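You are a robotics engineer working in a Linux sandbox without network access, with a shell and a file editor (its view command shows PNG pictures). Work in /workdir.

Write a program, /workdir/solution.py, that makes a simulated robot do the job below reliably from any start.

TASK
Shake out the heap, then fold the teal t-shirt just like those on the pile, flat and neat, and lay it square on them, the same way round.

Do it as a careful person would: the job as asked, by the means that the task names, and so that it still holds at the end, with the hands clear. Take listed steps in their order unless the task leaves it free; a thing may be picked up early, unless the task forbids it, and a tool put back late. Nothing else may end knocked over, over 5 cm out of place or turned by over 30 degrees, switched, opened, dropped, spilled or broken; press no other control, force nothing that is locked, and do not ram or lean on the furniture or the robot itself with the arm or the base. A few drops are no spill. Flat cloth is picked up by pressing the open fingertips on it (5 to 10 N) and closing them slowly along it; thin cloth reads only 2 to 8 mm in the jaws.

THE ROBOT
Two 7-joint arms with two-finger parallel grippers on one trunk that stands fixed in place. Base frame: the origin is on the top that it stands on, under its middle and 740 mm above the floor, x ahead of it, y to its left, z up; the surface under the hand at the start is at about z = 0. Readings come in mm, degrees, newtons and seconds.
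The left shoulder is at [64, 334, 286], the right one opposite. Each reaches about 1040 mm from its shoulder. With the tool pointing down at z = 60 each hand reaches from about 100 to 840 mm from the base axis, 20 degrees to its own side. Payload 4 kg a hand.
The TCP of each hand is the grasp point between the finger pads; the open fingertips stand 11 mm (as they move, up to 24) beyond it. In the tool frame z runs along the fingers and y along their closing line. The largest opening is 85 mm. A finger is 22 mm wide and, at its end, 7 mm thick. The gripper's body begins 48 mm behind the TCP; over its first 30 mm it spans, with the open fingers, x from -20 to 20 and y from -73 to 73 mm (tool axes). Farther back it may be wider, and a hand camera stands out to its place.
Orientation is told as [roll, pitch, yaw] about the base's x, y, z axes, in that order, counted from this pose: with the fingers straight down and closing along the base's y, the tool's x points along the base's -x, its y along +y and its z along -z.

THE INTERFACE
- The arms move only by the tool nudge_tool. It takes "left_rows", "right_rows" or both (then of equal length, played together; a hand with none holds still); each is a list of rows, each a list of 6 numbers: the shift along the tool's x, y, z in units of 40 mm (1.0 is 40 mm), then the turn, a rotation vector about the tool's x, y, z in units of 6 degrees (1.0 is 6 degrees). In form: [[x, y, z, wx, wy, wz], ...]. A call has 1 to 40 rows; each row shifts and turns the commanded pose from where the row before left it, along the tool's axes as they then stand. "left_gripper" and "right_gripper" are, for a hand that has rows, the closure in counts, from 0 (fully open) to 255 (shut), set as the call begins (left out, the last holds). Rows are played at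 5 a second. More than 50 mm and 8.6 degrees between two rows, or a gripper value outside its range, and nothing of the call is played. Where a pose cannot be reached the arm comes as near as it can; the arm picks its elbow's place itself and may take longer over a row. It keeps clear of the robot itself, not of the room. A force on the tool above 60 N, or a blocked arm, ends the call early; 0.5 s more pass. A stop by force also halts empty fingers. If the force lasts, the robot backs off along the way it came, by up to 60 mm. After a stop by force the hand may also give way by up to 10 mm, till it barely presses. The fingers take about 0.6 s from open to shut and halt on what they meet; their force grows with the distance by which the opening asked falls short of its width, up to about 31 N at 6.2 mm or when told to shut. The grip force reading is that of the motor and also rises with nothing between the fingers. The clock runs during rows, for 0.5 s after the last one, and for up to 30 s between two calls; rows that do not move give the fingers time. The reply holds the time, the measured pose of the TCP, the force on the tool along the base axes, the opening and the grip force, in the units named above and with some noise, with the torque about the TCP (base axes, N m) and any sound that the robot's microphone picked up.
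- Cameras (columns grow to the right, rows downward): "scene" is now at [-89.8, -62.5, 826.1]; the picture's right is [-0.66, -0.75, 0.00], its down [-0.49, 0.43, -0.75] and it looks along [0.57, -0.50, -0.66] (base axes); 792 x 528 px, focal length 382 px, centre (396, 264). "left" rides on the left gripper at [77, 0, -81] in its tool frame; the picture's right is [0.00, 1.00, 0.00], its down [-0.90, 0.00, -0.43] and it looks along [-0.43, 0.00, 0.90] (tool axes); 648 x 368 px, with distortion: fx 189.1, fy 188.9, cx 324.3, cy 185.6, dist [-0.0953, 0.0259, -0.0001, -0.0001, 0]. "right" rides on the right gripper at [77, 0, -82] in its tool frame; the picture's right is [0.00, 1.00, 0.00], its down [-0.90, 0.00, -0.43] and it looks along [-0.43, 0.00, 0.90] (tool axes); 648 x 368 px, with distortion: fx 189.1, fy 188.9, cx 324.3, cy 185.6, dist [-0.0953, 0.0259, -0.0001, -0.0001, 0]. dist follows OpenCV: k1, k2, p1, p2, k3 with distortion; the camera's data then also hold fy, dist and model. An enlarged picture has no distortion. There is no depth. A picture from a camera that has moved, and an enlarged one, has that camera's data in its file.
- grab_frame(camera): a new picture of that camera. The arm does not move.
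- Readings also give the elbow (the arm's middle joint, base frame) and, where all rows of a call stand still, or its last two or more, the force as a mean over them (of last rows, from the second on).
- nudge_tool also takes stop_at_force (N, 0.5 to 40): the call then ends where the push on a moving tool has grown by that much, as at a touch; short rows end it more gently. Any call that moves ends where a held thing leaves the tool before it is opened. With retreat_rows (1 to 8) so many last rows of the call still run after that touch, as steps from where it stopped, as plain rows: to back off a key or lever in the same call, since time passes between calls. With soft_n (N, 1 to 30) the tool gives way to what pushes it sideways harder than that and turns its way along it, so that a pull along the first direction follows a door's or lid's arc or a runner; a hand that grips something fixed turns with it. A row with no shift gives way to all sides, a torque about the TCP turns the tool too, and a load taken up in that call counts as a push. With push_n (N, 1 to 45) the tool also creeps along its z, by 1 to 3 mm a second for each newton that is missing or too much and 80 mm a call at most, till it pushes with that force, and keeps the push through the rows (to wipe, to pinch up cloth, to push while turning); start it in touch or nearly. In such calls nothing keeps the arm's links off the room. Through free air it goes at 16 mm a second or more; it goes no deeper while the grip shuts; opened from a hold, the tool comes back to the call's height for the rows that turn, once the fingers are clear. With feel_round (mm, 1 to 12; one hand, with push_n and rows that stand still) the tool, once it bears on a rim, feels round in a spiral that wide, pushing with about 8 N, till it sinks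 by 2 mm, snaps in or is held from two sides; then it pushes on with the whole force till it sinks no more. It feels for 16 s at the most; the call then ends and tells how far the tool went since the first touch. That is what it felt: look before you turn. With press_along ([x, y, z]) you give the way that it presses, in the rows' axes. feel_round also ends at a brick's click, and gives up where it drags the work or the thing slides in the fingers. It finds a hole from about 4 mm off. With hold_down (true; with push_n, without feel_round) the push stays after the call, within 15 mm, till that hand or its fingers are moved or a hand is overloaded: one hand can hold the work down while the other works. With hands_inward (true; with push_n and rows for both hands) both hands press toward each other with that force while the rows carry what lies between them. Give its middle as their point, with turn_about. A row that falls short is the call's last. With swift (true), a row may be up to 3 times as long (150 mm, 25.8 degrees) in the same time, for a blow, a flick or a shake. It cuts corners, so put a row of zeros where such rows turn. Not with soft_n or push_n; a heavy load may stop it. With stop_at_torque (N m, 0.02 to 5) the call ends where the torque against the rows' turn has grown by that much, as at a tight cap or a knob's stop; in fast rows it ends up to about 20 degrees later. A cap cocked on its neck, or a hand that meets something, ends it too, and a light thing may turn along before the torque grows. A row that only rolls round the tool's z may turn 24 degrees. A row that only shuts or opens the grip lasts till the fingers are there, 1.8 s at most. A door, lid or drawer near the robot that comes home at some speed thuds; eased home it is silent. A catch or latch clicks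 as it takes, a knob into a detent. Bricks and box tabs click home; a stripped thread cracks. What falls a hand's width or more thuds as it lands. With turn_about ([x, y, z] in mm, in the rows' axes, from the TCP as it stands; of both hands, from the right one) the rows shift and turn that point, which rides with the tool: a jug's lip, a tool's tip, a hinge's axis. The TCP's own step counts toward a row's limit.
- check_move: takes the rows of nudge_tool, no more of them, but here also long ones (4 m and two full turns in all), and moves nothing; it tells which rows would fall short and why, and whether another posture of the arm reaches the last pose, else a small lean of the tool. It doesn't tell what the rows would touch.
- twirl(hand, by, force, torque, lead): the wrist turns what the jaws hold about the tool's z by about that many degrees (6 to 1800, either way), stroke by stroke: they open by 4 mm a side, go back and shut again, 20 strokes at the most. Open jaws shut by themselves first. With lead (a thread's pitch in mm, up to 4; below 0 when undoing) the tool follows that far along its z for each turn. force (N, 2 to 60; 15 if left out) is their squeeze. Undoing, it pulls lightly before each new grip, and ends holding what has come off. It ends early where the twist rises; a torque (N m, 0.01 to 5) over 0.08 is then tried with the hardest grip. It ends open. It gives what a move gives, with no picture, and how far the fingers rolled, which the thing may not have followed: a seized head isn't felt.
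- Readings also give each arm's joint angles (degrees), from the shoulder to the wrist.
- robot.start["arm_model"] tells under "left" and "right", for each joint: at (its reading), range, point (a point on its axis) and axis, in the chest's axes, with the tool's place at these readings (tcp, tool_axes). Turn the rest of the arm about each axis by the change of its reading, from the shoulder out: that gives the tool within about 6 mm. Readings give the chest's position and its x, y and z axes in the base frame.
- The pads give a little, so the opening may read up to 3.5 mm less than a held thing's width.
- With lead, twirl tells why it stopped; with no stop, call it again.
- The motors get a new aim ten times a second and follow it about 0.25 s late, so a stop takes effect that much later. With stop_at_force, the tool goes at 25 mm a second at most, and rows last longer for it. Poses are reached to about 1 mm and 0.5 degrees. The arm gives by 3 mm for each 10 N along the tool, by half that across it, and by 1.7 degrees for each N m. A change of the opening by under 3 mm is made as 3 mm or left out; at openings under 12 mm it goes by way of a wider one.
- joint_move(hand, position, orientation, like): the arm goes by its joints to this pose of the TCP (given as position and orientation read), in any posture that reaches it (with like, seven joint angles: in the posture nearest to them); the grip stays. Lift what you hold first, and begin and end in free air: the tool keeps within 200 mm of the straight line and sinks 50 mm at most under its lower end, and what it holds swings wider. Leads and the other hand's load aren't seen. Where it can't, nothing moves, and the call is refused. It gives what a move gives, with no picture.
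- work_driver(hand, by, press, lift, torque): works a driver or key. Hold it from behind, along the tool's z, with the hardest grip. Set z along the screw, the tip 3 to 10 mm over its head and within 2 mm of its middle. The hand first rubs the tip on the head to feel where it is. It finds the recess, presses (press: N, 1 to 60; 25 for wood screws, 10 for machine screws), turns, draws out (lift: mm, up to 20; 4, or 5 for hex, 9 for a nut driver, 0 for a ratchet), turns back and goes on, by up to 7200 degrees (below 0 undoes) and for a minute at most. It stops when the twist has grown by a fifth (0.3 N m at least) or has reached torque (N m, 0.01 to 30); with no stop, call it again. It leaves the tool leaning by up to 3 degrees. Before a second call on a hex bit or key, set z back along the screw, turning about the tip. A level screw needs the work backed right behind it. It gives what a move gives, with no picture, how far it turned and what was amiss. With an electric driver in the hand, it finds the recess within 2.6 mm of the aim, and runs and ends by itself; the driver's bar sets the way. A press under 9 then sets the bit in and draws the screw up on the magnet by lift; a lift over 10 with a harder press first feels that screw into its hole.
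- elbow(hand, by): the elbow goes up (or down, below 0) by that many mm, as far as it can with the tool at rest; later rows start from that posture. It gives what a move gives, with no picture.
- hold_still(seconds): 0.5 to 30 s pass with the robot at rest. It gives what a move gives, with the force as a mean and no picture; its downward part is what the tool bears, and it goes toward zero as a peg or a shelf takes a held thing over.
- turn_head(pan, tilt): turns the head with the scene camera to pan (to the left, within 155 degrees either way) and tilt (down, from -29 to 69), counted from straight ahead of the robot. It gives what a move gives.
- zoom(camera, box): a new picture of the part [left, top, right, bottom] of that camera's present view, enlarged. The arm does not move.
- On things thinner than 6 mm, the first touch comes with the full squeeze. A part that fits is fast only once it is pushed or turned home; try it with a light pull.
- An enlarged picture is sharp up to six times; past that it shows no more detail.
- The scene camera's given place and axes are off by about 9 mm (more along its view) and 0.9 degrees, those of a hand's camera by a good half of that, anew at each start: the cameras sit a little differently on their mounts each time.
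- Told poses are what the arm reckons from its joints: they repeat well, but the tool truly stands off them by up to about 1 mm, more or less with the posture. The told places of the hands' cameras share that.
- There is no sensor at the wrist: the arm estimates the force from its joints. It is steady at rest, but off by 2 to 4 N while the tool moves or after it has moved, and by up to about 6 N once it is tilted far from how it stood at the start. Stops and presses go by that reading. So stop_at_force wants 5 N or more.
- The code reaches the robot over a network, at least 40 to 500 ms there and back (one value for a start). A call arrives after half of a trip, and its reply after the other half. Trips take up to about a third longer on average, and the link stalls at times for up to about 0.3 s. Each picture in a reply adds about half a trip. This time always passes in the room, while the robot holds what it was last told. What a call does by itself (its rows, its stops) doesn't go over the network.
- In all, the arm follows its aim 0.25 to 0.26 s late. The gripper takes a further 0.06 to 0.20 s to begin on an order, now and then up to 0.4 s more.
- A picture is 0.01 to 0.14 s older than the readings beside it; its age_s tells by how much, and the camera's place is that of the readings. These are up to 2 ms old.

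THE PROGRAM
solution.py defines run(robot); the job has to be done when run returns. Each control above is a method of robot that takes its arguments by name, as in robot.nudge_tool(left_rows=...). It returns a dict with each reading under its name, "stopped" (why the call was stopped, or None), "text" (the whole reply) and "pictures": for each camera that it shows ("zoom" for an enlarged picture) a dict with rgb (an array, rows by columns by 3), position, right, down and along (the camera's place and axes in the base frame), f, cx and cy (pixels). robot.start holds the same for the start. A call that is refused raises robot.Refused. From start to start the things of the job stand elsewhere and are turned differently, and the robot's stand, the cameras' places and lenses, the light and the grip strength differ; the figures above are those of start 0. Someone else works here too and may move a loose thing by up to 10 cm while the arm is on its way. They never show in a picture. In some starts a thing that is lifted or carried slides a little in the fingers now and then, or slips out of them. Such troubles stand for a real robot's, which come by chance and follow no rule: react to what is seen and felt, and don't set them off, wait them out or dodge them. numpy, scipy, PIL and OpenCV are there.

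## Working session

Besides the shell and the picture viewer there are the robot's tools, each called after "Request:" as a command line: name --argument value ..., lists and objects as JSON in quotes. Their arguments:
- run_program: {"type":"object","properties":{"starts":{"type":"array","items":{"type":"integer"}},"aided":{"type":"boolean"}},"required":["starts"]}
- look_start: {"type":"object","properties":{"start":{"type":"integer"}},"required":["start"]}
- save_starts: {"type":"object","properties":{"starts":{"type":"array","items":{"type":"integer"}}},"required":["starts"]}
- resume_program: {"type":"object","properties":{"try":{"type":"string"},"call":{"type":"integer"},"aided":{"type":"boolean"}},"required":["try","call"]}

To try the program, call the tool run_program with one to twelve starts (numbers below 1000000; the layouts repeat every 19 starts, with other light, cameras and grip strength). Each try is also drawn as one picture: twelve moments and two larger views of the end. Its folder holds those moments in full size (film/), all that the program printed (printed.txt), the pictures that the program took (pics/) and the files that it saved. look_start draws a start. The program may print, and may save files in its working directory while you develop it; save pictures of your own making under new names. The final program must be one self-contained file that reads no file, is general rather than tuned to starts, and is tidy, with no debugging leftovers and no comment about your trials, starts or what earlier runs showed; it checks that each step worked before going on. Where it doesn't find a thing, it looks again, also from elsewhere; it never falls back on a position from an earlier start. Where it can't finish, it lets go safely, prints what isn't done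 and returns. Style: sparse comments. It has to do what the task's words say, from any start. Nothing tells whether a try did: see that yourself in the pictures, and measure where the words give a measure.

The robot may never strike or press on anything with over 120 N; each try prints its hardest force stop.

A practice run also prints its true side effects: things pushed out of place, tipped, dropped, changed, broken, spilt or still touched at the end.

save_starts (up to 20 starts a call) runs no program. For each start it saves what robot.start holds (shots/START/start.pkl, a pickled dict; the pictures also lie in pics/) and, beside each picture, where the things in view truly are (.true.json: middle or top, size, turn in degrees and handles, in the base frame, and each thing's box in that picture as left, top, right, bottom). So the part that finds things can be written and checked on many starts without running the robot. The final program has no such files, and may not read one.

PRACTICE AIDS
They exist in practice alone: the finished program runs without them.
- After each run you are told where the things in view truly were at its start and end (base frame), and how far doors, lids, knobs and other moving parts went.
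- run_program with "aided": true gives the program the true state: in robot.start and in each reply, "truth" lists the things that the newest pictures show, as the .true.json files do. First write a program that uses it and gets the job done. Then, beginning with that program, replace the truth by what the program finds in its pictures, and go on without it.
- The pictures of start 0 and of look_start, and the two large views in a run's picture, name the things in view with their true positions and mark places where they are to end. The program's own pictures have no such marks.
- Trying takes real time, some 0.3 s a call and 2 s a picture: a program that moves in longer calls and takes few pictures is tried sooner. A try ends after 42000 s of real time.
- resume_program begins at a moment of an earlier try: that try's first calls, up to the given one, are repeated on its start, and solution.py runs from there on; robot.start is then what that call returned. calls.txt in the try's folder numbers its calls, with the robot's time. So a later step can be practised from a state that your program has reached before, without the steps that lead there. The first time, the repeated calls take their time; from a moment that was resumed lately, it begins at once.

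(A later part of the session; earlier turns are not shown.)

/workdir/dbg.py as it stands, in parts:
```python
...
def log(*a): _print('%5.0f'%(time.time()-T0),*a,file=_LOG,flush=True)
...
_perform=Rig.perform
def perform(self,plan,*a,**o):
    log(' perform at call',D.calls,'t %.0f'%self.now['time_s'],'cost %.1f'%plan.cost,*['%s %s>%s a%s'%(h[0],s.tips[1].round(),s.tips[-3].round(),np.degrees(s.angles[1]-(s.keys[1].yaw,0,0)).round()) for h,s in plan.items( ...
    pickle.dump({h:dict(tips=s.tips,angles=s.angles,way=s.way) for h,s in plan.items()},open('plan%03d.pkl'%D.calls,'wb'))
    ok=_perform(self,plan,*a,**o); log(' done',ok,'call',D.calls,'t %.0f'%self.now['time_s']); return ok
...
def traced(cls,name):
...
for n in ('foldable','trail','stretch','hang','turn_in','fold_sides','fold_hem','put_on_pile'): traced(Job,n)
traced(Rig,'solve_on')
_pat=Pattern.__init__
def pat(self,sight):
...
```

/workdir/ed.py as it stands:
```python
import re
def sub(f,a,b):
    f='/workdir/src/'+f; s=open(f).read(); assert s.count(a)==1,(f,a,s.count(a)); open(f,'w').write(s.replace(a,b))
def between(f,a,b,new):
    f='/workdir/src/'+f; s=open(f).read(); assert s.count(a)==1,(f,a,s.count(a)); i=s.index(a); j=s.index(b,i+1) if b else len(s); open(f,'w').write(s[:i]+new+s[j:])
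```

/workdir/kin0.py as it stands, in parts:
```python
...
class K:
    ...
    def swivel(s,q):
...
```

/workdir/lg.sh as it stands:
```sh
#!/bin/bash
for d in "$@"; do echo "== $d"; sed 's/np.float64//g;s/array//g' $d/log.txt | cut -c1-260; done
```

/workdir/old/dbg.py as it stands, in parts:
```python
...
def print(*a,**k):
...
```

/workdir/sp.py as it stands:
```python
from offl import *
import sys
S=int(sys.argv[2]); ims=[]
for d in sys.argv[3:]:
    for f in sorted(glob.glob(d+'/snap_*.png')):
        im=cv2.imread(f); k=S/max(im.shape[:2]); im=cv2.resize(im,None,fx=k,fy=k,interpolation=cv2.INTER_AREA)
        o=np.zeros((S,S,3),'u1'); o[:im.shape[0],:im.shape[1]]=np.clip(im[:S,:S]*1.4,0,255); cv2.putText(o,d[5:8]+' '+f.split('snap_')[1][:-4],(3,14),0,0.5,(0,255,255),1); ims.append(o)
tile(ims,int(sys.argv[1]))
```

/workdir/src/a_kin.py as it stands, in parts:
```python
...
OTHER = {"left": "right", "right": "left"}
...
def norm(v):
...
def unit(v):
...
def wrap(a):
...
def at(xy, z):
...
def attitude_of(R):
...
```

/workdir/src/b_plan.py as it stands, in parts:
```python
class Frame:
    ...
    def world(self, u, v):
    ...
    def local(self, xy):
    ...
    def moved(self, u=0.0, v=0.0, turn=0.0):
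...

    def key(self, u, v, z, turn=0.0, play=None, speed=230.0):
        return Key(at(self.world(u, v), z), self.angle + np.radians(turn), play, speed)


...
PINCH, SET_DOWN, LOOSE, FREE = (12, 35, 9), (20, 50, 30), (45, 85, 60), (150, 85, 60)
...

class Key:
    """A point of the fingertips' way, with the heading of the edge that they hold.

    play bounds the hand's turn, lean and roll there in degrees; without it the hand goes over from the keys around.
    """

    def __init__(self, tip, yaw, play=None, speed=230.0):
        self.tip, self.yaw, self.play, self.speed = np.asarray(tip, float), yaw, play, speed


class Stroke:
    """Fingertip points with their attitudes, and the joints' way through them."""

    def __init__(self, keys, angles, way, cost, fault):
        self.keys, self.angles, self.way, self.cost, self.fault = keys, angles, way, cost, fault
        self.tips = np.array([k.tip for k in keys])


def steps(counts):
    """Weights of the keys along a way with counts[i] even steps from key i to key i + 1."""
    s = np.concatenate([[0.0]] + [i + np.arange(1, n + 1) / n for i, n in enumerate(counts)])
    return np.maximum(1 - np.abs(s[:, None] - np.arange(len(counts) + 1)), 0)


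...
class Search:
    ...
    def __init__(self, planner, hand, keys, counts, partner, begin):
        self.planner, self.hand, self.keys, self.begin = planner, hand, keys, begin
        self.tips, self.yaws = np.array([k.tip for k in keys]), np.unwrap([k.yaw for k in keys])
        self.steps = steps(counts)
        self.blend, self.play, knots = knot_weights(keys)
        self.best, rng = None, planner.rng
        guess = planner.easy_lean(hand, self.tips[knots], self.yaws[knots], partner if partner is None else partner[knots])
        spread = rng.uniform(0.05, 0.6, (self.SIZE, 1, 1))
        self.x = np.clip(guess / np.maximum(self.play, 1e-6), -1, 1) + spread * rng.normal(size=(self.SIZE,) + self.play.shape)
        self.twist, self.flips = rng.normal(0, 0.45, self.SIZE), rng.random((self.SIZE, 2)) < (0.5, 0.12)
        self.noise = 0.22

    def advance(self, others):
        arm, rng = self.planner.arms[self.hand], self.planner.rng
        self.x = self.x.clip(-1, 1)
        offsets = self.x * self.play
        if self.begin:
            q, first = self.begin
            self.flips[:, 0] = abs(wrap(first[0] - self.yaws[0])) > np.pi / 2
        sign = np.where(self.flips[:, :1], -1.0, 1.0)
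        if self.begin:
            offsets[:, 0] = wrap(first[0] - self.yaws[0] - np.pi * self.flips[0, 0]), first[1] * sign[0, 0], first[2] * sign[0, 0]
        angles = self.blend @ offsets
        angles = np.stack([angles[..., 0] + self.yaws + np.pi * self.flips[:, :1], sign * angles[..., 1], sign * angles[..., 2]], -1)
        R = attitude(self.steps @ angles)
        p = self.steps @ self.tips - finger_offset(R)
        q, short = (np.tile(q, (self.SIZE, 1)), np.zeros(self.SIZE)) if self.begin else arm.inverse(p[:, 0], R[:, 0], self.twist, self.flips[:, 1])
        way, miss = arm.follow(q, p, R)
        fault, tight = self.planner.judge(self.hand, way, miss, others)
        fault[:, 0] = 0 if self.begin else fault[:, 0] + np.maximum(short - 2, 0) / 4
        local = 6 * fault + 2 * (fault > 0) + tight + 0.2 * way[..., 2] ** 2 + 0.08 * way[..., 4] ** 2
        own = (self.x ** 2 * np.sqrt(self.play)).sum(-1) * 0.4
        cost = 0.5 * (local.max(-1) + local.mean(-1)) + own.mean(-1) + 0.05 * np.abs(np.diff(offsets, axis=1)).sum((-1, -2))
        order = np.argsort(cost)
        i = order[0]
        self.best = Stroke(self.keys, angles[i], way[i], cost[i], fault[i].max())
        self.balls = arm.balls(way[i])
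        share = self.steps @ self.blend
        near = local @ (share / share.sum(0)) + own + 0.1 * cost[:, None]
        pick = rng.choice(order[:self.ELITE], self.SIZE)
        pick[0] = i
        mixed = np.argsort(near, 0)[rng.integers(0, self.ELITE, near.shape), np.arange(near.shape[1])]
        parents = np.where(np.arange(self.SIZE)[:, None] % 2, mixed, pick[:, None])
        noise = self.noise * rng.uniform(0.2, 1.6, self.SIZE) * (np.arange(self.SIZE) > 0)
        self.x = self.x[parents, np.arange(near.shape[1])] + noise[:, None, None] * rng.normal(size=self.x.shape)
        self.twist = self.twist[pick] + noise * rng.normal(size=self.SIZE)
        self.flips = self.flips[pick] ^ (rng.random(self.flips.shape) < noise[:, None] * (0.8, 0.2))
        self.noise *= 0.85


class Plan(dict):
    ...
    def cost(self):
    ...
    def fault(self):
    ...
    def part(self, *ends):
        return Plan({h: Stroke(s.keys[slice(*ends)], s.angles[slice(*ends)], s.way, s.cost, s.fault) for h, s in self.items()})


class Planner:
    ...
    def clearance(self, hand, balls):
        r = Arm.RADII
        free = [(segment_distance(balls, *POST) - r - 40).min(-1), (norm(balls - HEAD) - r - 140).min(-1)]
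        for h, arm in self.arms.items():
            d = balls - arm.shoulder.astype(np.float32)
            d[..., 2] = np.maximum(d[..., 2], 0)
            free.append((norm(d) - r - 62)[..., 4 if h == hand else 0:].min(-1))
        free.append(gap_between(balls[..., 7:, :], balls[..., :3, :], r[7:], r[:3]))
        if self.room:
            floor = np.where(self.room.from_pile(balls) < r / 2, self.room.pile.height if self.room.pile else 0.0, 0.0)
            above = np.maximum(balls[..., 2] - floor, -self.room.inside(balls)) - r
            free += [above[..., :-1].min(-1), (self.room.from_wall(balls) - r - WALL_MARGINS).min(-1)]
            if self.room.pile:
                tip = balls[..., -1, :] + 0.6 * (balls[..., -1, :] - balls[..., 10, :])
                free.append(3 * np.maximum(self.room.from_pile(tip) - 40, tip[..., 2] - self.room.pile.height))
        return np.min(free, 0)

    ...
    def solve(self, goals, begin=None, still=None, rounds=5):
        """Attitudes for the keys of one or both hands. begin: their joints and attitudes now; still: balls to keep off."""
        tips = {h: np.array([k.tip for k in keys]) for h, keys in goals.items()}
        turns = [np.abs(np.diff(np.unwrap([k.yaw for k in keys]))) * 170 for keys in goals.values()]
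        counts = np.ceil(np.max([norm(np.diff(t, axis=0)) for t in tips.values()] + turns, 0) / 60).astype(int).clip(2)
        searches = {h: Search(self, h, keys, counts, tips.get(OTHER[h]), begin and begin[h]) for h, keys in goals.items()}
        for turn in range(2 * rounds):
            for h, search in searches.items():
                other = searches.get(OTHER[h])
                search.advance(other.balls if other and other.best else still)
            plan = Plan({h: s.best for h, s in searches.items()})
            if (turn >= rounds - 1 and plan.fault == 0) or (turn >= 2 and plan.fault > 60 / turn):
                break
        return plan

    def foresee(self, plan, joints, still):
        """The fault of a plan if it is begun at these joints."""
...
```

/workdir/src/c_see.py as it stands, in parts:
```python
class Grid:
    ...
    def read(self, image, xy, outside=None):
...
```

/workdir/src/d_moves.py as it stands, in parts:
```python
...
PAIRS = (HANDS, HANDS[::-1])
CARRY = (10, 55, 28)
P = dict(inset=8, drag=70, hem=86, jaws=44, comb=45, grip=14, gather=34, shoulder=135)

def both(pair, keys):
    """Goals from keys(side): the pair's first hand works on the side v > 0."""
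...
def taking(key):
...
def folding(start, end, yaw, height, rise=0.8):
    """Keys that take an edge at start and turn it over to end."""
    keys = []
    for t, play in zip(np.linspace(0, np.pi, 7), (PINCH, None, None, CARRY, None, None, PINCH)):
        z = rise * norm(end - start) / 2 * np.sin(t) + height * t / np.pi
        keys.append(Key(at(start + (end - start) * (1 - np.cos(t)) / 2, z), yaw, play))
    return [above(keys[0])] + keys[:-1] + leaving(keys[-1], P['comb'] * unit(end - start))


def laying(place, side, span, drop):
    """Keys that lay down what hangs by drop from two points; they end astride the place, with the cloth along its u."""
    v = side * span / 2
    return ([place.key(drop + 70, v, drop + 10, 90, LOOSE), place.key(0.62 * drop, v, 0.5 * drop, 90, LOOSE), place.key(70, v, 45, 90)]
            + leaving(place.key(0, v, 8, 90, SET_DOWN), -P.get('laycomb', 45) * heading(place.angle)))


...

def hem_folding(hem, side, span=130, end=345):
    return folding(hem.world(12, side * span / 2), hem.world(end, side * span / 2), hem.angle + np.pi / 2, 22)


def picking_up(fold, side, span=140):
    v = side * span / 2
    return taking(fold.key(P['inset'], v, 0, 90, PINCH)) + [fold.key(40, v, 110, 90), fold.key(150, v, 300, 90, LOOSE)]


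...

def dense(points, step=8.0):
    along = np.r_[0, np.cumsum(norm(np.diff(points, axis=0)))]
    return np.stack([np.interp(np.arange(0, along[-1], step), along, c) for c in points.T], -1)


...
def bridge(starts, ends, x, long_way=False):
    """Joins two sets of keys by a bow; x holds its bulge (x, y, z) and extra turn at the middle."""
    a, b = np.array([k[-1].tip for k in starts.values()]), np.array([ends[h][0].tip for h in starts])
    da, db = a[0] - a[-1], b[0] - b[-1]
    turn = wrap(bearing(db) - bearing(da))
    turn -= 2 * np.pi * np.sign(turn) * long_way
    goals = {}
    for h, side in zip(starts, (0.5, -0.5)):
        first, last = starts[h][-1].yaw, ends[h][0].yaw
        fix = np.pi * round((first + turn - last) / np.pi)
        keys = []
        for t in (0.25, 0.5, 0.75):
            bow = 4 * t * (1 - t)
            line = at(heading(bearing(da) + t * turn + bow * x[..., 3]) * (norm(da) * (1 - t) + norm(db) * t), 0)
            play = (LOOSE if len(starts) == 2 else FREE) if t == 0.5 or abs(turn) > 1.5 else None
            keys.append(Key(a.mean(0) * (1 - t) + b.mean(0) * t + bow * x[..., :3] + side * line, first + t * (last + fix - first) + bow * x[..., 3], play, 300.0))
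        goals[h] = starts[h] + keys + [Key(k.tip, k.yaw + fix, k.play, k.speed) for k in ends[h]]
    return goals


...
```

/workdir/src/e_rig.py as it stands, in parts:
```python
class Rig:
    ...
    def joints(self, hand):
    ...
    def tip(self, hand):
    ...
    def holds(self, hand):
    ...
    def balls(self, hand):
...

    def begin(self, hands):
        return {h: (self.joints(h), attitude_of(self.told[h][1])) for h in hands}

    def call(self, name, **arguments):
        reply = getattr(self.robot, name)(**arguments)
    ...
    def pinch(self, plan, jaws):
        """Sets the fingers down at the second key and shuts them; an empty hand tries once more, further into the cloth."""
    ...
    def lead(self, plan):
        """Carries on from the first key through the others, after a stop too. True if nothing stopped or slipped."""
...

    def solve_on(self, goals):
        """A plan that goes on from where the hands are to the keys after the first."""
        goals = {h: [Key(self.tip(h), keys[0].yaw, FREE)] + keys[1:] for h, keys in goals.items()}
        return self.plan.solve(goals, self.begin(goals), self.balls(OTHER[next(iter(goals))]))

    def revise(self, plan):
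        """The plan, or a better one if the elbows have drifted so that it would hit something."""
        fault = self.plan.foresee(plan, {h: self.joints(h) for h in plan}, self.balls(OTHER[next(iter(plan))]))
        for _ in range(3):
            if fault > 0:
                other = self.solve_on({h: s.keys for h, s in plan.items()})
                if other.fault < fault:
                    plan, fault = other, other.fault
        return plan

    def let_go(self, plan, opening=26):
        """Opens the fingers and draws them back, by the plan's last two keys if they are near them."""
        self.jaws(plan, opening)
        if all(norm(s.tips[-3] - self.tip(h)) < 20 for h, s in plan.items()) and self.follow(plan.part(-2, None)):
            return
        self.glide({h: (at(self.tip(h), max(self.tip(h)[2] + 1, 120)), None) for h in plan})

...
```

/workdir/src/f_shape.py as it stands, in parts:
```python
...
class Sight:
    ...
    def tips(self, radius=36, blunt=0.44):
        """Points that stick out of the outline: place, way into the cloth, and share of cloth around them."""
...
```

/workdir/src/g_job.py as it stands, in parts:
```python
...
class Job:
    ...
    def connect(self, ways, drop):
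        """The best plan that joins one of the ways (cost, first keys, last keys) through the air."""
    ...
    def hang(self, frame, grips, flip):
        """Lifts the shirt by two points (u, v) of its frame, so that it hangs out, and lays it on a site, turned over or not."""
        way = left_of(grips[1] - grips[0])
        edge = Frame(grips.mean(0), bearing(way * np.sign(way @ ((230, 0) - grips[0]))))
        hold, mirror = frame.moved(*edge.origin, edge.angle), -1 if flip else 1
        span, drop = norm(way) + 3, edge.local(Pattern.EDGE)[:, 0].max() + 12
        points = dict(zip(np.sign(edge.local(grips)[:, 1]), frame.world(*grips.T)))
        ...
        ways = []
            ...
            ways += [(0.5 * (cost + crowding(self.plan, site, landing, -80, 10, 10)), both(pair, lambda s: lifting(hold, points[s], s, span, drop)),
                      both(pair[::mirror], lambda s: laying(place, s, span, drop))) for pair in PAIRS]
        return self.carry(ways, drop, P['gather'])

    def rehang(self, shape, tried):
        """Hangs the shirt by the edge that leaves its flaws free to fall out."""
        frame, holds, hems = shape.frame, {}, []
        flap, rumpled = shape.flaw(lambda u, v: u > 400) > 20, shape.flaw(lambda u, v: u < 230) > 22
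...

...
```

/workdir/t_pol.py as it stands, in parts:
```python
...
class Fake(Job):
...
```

Request:
resume_program --try "031_start161" --call 203 --aided true

```text
start 161: the program ran to its end; ended at 557 s after 21 calls; force stops 0; side effects: none; picture: runs/036_start161/film.png
truly, at the start (base frame, mm): teal t-shirt middle [211.0, -502.0, 32.0], its own corners (two of the hem, then the upper outer ends) [[286.0, -530.0, 1.0], [216.0, -507.0, 1.0], [209.0, -391.0, 1.0], [229.0, -594.0, 1.0]], the middle of its top edge [145.0, -445.0, 5.0], 21% lying open; folded teal t-shirt middle [366.0, -37.0, 31.0], turned 60.0 degrees; folded teal t-shirt middle [358.0, -40.0, 10.0], turned 58.0 degrees
truly, at the end (base frame, mm): teal t-shirt middle [446.0, 349.0, 12.0], its own corners (two of the hem, then the upper outer ends) [[546.0, 336.0, 4.0], [542.0, 391.0, 8.0], [455.0, 316.0, 12.0], [470.0, 389.0, 16.0]], the middle of its top edge [560.0, 355.0, 2.0], 28% lying open; folded teal t-shirt middle [366.0, -37.0, 31.0], turned 60.0 degrees; folded teal t-shirt middle [358.0, -40.0, 10.0], turned 58.0 degrees
span 115 [[-8, -8, -8, -22, -22, -22, -22, -22, -22, -22, -22, -22, -22], [8, 8, 8, 22, 22, 22, 22, 22, 22, 22, 22, 22, 22]] 0.3425254821777344
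ERR ion.py", line 1156, in pinch
    self.get_ready(plan)
    ~~~~~~~~~~~~~~^^^^^^
  File "solution.py", line 1152, in get_ready
    self.arrange(goals)
    ~~~~~~~~~~~~^^^^^^^
  File "solution.py", line 1145, in arrange
    raise Failed("the arms found no way")
<run_path>.Failed: the arms found no way
```

Request:
resume_program --try "031_start161" --call 203 --aided true

```text
start 161: the program ran to its end; ended at 575 s after 23 calls; force stops 0; side effects: none; picture: runs/037_start161/film.png
truly, at the start (base frame, mm): teal t-shirt middle [211.0, -502.0, 32.0], its own corners (two of the hem, then the upper outer ends) [[286.0, -530.0, 1.0], [216.0, -507.0, 1.0], [209.0, -391.0, 1.0], [229.0, -594.0, 1.0]], the middle of its top edge [145.0, -445.0, 5.0], 21% lying open; folded teal t-shirt middle [366.0, -37.0, 31.0], turned 60.0 degrees; folded teal t-shirt middle [358.0, -40.0, 10.0], turned 58.0 degrees
truly, at the end (base frame, mm): teal t-shirt middle [374.0, -45.0, 60.0], its own corners (two of the hem, then the upper outer ends) [[301.0, -31.0, 45.0], [346.0, 52.0, 53.0], [319.0, -60.0, 64.0], [342.0, 9.0, 61.0]], the middle of its top edge [263.0, 14.0, 41.0], 28% lying open; folded teal t-shirt middle [366.0, -37.0, 31.0], turned 60.0 degrees; folded teal t-shirt middle [358.0, -40.0, 10.0], turned 58.0 degrees
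span 125 [[-8, -8, -8, -36, -36, -36, -36, -36, -36, -36, -36, -36, -36], [-8, -8, -8, -36, -36, -36, -36, -36, -36, -36, -36, -36, -36]] 0.0
2 z292 hem,sleeves,neck (u v dz) [[25, -24, -178], [1, 44, -169], [6, -36, -117], [-16, 27, -125], [-55, -13, -202]] gap 72 open [7.0, 5.1]
3 z162 hem,sleeves,neck (u v dz) [[-38, -26, -119], [-54, 47, -119], [-43, -39, -103], [-52, 19, -107], [-102, -5, -160]] gap 74 open [7.0, 5.1]
END corners [[-102, -81], [109, -78], [101, 91], [-108, 76]] hem,sleeves,neck [[59, 27, 45], [62, -67, 53], [29, 43, 64], [44, -28, 61], [115, 7, 41]] gap 95 top 83.0
```

```bash
cd /workdir && python3 sp.py 4 420 runs/03[67]_start161
```

```text
(no output)
```

View /workdir/v/a.png

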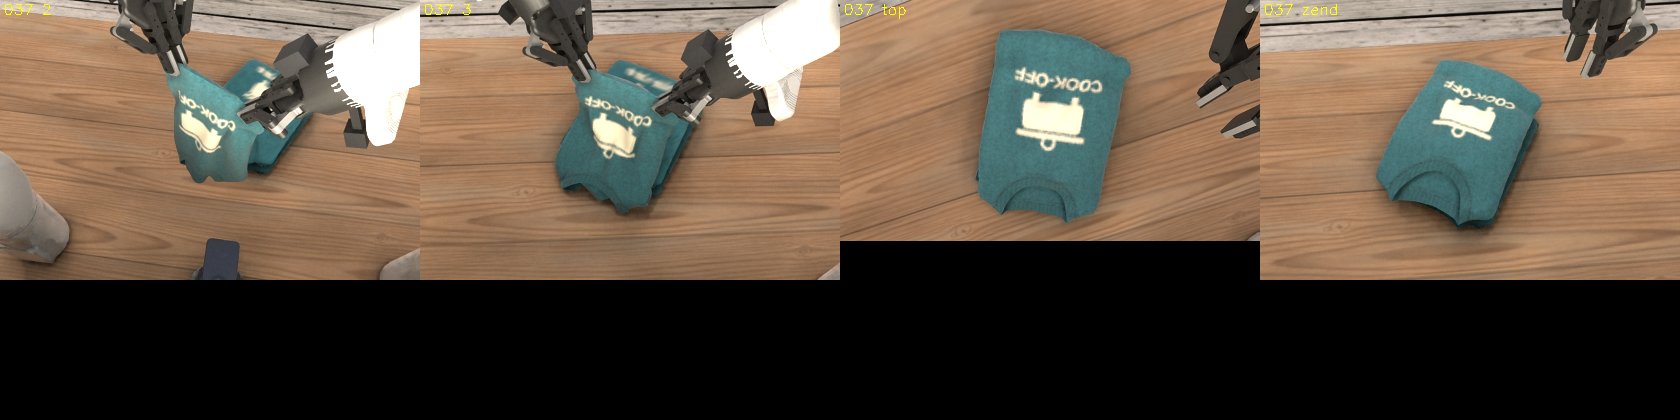

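```bash
cd /workdir && grep -h -B2 -A1 "  short" runs/031_start156/log.txt | sed 's/np.float64//g;s/array//g' | cut -c1-420; grep -B8 "done False" runs/031_start153/log.txt | cut -c1-200; python3 - <<'E'
from ed import *
b='b_plan.py'; d='d_moves.py'; e='e_rig.py'
between(b,"class Key:","def steps",'''class Key:
    """A point of the fingertips' way, with the heading of the edge that they hold.

    play bounds the hand's turn, lean and roll there in degrees; without it the hand goes over from the keys around.
    With a twist, the lean is counted from the lean of the pinch plus that many degrees.
    """

    def __init__(self, tip, yaw, play=None, speed=230.0, twist=np.nan):
        self.tip, self.yaw, self.play, self.speed, self.twist = np.asarray(tip, float), yaw, play, speed, twist


class Stroke:
    """Fingertip points with their attitudes, the lean of the pinch, and the joints' way through them."""

    def __init__(self, keys, angles, lean, way, cost, fault):
        self.keys, self.angles, self.lean, self.way, self.cost, self.fault = keys, angles, lean, way, cost, fault
        self.tips = np.array([k.tip for k in keys])


''')
sub(b,'''    def key(self, u, v, z, turn=0.0, play=None, speed=230.0):
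        return Key(at(self.world(u, v), z), self.angle + np.radians(turn), play, speed)''','''    def key(self, u, v, z, *how):
        """A key that holds an edge which runs along v."""
        return Key(at(self.world(u, v), z), self.angle + np.pi / 2, *how)''')
sub(b,'''        spread = rng.uniform(0.05, 0.6, (self.SIZE, 1, 1))
''','''        self.twists = np.radians([keys[i].twist for i in knots])
        self.tied = ~np.isnan(self.twists)
        guess[0, 1] = np.r_[guess[0, 1], (guess[:, 1] - self.twists)[self.tied]].mean()
        guess[self.tied, 1] = 0
        spread = rng.uniform(0.05, 0.6, (self.SIZE, 1, 1))
''')
sub(b,'''        if self.begin:
            q, first = self.begin
            self.flips[:, 0] = abs(wrap(first[0] - self.yaws[0])) > np.pi / 2
        sign = np.where(self.flips[:, :1], -1.0, 1.0)
        if self.begin:
            offsets[:, 0] = wrap(first[0] - self.yaws[0] - np.pi * self.flips[0, 0]), first[1] * sign[0, 0], first[2] * sign[0, 0]
''','''        lean = offsets[:, :1, 1].copy()
        if self.begin:
            q, first, lean[:] = self.begin
            flipped = self.flips[:, 0] = abs(wrap(first[0] - self.yaws[0])) > np.pi / 2
            offsets[:, 0] = wrap(first[0] - self.yaws[0] - np.pi * flipped), *first[1:] * (-1 if flipped else 1)
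        offsets[:, self.tied, 1] += lean + self.twists[self.tied]
        sign = np.where(self.flips[:, :1], -1.0, 1.0)
''')
sub(b,"Stroke(self.keys, angles[i], way[i], cost[i], fault[i].max())","Stroke(self.keys, angles[i], lean[i, 0], way[i], cost[i], fault[i].max())")
sub(b,"s.angles[slice(*ends)], s.way,","s.angles[slice(*ends)], s.lean, s.way,")
sub(b,"begin: their joints and attitudes now;","begin: their joints, attitudes and pinch leans now;")
s=open('/workdir/src/b_plan.py').read()
s=s.replace("self.twist, self.flips = rng","self.swivel, self.flips = rng").replace("R[:, 0], self.twist,","R[:, 0], self.swivel,").replace("self.twist = self.twist[pick]","self.swivel = self.swivel[pick]")
open('/workdir/src/b_plan.py','w').write(s)
s=open('/workdir/src/a_kin.py').read().replace("twist","swivel"); open('/workdir/src/a_kin.py','w').write(s)
import re
s=open('/workdir/src/d_moves.py').read()
s=re.sub(r"(\.key\((?:[^()]|\([^()]*\))*?), 90(\)|, (?:LOOSE|PINCH|SET_DOWN|FREE|None|\())",r"\1\2",s)
open('/workdir/src/d_moves.py','w').write(s)
print([l for l in s.split('\n') if '.key(' in l])
E
```

```text
  390  perform at call 42 t 90 cost 0.3 l [484. 357.   0.]>[201. 578.  12.] a[169.   8.  -1.] r [ 79. 236.   0.]>[156. 158.  12.] a[  8. -22.  -1.]
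  462   jaws 0 [45.6, 45.2] > [2.7, 3.7] Fz [5.4, 2.7] [7.1, 3.7]
  553   short 50 [('left', ([ -44., -186., -170.])), ('right', ([-402.,  114., -228.]))] [('left', [484.5, 356.5, 254.0], [44.0, 43.5, 88.9, 93.7, -43.0, 88.7, 125.7], [1.3, 0.2, -1.3], 'free 216'), ('right', [76.8, 235.7, 198.1], [102.2, 31.6, 21.4, 87.8, -14.4, 49.5, -153.6], [0.1, 0.3, -0.7], 'free 17')] gap -7
  589 > solve_on
  714 < hang False 4s
  714  try edge -1 flip False
  714 > hang [[  24. -149.]
 [ 316. -224.]] False
  716  perform at call 62 t 159 cost 1.1 r [ 377. -600.   -1.]>[ 310. -489.    8.] a[-8.  5.  2.] l [ 517. -334.   -1.]>[ 607. -421.    8.] a[  1. -23.   9.]
  784   jaws 0 [34.4, 34.4] > [4.0, 0.0] Fz [9.2, 3.6] [9.7, 2.5]
  858   jaws 0 [43.7] > [0.0] Fz [4.9] [2.7]
  895   jaws 34 [4.0, 0.0] > [34.0, 34.0] Fz [9.5, 2.7] [2.1, 1.2]
  908  done False call 75 t 194
['    return ([place.key(drop + 70, v, drop + 10, LOOSE), place.key(0.62 * drop, v, 0.5 * drop, LOOSE), place.key(70, v, 45)]', "            + leaving(place.key(0, v, 8, SET_DOWN), -P.get('laycomb', 45) * heading(place.angle)))", '    return taking(hold.key(u, v, -1, (25, 35, 9))) + [hold.key(u + 15, v, 90), hold.key(120, side * span / 2, 0.9 * drop, LOOSE, 300.0)]', '    shakes = [line.key(u, 0, z, None, 520.0) for u, z in ((70, 440), (-50, 500), (70, 440), (-50, 500))]', '    return [line.key(0, 0, 500, FREE)] + shakes + [line.key(20, 0, 440, LOOSE), line.key(280, 0, 190, LOOSE, 300.0), line.key(440, 0, 50)] + leaving(line.key(510, 0, 15, SET_DOWN), 30 * heading(line.angle))', '    return [place.key(330, v, 400, LOOSE), place.key(400, v, 320), place.key(280, v, 210, LOOSE), place.key(110, v, 70)] + leaving(place.key(0, v, 12, (60, 50, 30)), -30 * heading(place.angle))', "    return taking(fold.key(P['inset'], v, 0, PINCH))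 + [fold.key(40, v, 110), fold.key(150, v, 300, LOOSE)]", "    return [fold.key(225 + P['drag'], v, floor + 250, LOOSE), fold.key(110 + 0.7 * P['drag'], v, floor + 120, None, 150.0),", '            fold.key(45, v, floor + 45, None, 130.0), fold.key(6, v, floor + 16, SET_DOWN, 100.0),', '            fold.key(-6, v, floor + 45, None, 80.0), fold.key(-10, v, floor + 115)]', '        ends = easiest(plan, lambda s: taking(line.key(280 + 240 * s, 0, 0, PINCH)))', '        hem = easiest(plan, lambda s: taking(place.key(280, 140 * s, 0, PINCH)))']
```

```bash
cd /workdir && python3 - <<'E'
from ed import *
b='b_plan.py'; d='d_moves.py'; e='e_rig.py'; g='g_job.py'; f='f_shape.py'
sub(d,"P = dict(inset=8, drag=70, hem=86, jaws=44, comb=45, grip=14, gather=34, shoulder=135)","P = dict(drag=35, hem=76, twist=20, untwist=5, span=115)")
sub(d,"P['comb'] * unit(end - start)","45 * unit(end - start)")
sub(d,"def laying(place, side, span, drop):","def laying(place, side, span, drop, stroke=5):")
sub(d,"-P.get('laycomb', 45) * heading","-stroke * heading")
sub(d,"def hem_folding(hem, side, span=130, end=345):","def hem_folding(hem, side, span=105, end=355):")
between(d,"def picking_up","def dense",'''def picking_up(fold, side):
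    v = side * P['span'] / 2
    return taking(fold.key(8, v, 0, PINCH)) + [fold.key(40, v, 110), fold.key(150, v, 300, LOOSE)]


def putting_down(fold, side, floor):
    """Keys that lay a folded shirt down; the grips are twisted inward till it lands, or its flaps would roll open."""
    v = side * P['span'] / 2
    return [fold.key(225 + P['drag'], v, floor + 250, (25, 8, 50), 230.0, P['twist'] * side), fold.key(110 + 0.7 * P['drag'], v, floor + 120, (20, 5, 35), 150.0, P['twist'] * side),
            fold.key(45, v, floor + 45, None, 130.0), fold.key(6, v, floor + 16, (15, 10, 25), 100.0, P['untwist'] * side),
            fold.key(-6, v, floor + 45, None, 80.0), fold.key(-10, v, floor + 115)]


def turning_over(pair, fold, goal, floor):
    """The two ends of the way of a folded shirt that is taken at its fold and laid on its other face."""
    return both(pair, lambda s: picking_up(fold, s)), both(pair[::-1], lambda s: putting_down(goal, s, floor))


''')
sub(d,'''        goals[h] = starts[h] + keys + [Key(k.tip, k.yaw + fix, k.play, k.speed) for k in ends[h]]''',
 '''        goals[h] = starts[h] + keys + [Key(k.tip, k.yaw + fix, k.play, k.speed, k.twist * np.cos(fix)) for k in ends[h]]''')
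sub(e,'''    def begin(self, hands):
        return {h: (self.joints(h), attitude_of(self.told[h][1])) for h in hands}

''','')
between(e,"    def solve_on(","    def let_go",'''    def revise(self, plan):
        """The plan, or a better one from here on if the elbows have drifted so that it would hit something."""
        still = self.balls(OTHER[next(iter(plan))])
        fault = self.plan.foresee(plan, {h: self.joints(h) for h in plan}, still)
        goals = {h: [Key(self.tip(h), s.keys[0].yaw, FREE)] + s.keys[1:] for h, s in plan.items()}
        begin = {h: (self.joints(h), attitude_of(self.told[h][1]), s.lean) for h, s in plan.items()}
        for _ in range(3):
            if fault > 0:
                other = self.plan.solve(goals, begin, still)
                log('  revise', fault, other.fault)
                if other.fault < fault:
                    plan, fault = other, other.fault
        return plan

''')
between(e,"    def perform(",None,'''    def perform(self, plan, jaws=34, pause=None, or_back=False):
        """Pinches at the second key, carries to the last but two and lets go. True if all went as planned.

        With or_back, cloth that has slipped from a hand before the key pause is brought back instead.
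        """
        if not self.pinch(plan, jaws):
            return False
        plan, done = plan.part(1, None), True
        if pause:
            done = self.lead(plan.part(pause + 1))
            if or_back and not all(self.holds(h) for h in plan):
                self.lead(plan.part(pause, 0, -1))
                self.let_go(plan)
                return False
            plan = self.revise(plan.part(pause, None))
        done = self.lead(plan.part(-2)) and done
        self.let_go(plan)
        return done
''')
sub(b,"free.append((norm(d) - r - 62)[..., 4 if h == hand else 0:].min(-1))","free.append((norm(d) - r - 62 - np.minimum(d[..., 2], 70) / 4)[..., 4 if h == hand else 0:].min(-1))")
sub(g,"laying(place, s, span, drop))) for pair in PAIRS]","laying(place, s, span, drop, 40 if flip else 5))) for pair in PAIRS]")
sub(g,"P['gather'])\n\n    def rehang","34)\n\n    def rehang")
s=open('/workdir/src/g_job.py').read().replace(", P['gather'])",")"); open('/workdir/src/g_job.py','w').write(s)
s=open('dbg.py').read().replace("traced(Rig,'solve_on')\n",""); open('dbg.py','w').write(s)
E
cat > t_put.py <<'E'
from offl import *
from t_pol import Fake
import sys
from multiprocessing import Pool
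def one(i):
    j=Fake(i,None); t=time.time(); pile=j.plan.room.pile; out=[]
    for c,f in j.sites[:2]:
        pl=j.connect([(0,*turning_over(p,f.moved(200),pile.fold.moved(8),42)) for p in PAIRS]*2,230)
        if not pl: out.append('NONE'); continue
        L=[]
        for h,s in pl.items():
            side=np.sign(f.local(s.tips[1])[1]); sg=np.sign(np.cos(s.angles[1,0]-s.keys[1].yaw))*side
            L.append(np.degrees(s.angles[[1,3,5,7,8,10],1]*sg).round().astype(int).tolist())
        out.append('%.1f %s'%(pl.cost,L))
    return '%d %s %.0fs'%(i,out,time.time()-t)
if __name__=='__main__':
    with Pool(2) as p:
        for r in p.map(one,range(19),1): print(r)
E
python3 t_put.py
```

```text
0 ['0.5 [[15, 25, 33, 36, 34, 17], [16, 12, 9, 36, 37, 20]]', '1.2 [[8, 12, -13, 26, 27, 12], [20, 34, 38, 35, 45, 28]]'] 4s
1 ['0.4 [[-1, 23, 19, 18, 19, 5], [28, 20, 11, 50, 48, 34]]'] 1s
2 ['0.2 [[4, 18, 18, 22, 23, 11], [7, 17, 17, 28, 27, 11]]', '0.3 [[4, 5, 8, 24, 24, 9], [4, 5, 18, 24, 24, 10]]'] 1s
3 ['0.3 [[2, 25, 17, 21, 23, 6], [6, 6, 13, 25, 27, 10]]', '0.5 [[3, 14, 31, 21, 21, 6], [1, 20, 19, 21, 20, 6]]'] 1s
4 ['0.3 [[5, 5, 8, 23, 23, 9], [6, 28, 14, 27, 27, 14]]', '0.3 [[8, 32, 23, 26, 28, 13], [1, -3, 1, 18, 19, 4]]'] 1s
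5 ['1.8 [[25, 25, 29, 39, 44, 37], [-12, 32, 5, 2, 5, -12]]', '1.9 [[23, 16, 19, 45, 44, 36], [-7, 43, 27, 15, 11, -10]]'] 7s
6 ['0.4 [[-3, 27, 18, 17, 16, 0], [28, 14, 27, 48, 48, 36]]', '0.4 [[1, 30, 10, 20, 20, 1], [27, 11, 24, 47, 45, 34]]'] 1s
7 ['0.3 [[-3, 0, 7, 17, 17, 1], [13, 16, 12, 32, 33, 18]]', '0.3 [[-5, 29, 19, 17, 13, -4], [15, 8, 7, 35, 35, 19]]'] 1s
8 ['2.5 [[8, 6, 6, 22, 28, 13], [12, 31, 28, 27, 27, 17]]', '1.8 [[25, 2, 14, 45, 42, 32], [-3, 30, 33, 15, 15, -1]]'] 8s
9 ['0.3 [[4, 8, 2, 24, 24, 7], [4, 40, 22, 23, 26, 6]]', '1.5 [[7, 25, 28, 25, 26, 9], [15, 2, -7, 35, 33, 27]]'] 5s
10 ['1.4 [[-18, 15, 3, -1, 1, -7], [34, 44, 26, 55, 55, 47]]', '1.8 [[-22, 18, 17, -4, -5, -19], [35, 33, 16, 54, 54, 44]]'] 8s
11 ['0.4 [[4, 42, 18, 23, 22, 12], [25, -3, 16, 45, 44, 30]]', '0.3 [[2, 23, 26, 23, 21, 7], [27, 21, 18, 49, 47, 32]]'] 1s
12 ['0.3 [[6, 5, 12, 30, 27, 12], [3, 32, 10, 22, 23, 6]]', '2.1 [[17, 47, 40, 36, 36, 17], [0, -15, -1, 13, 20, 2]]'] 8s
13 ['0.4 [[15, 45, 32, 36, 34, 21], [12, 11, 4, 35, 32, 17]]', '0.5 [[12, 37, 27, 31, 31, 18], [17, 15, 24, 38, 37, 22]]'] 1s
14 ['1.4 [[28, 30, 42, 49, 46, 39], [-13, 21, 7, 5, 6, -13]]', '1.3 [[29, 8, 13, 46, 51, 44], [-14, 31, 18, 8, 7, -10]]'] 6s
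15 ['0.2 [[2, 8, 9, 21, 23, 7], [6, 11, 15, 26, 26, 10]]', '0.9 [[14, 25, 4, 31, 34, 19], [17, 14, 20, 35, 36, 24]]'] 3s
16 ['1.7 [[35, 2, 4, 55, 55, 45], [-13, 43, 17, 3, 7, -10]]', '1.7 [[26, 25, 9, 44, 47, 40], [-15, 23, 17, 3, 4, -14]]'] 6s
17 ['1.6 [[27, 25, 41, 46, 46, 37], [-11, 19, -10, 9, 7, -8]]', '1.8 [[29, 12, 36, 50, 47, 40], [-12, 16, 16, 5, 6, -13]]'] 6s
18 ['0.4 [[-4, 8, 4, 19, 15, 0], [15, 6, 26, 34, 37, 19]]', '0.5 [[10, 17, 16, 30, 30, 15], [-5, -13, 18, 12, 17, 2]]'] 1s
```

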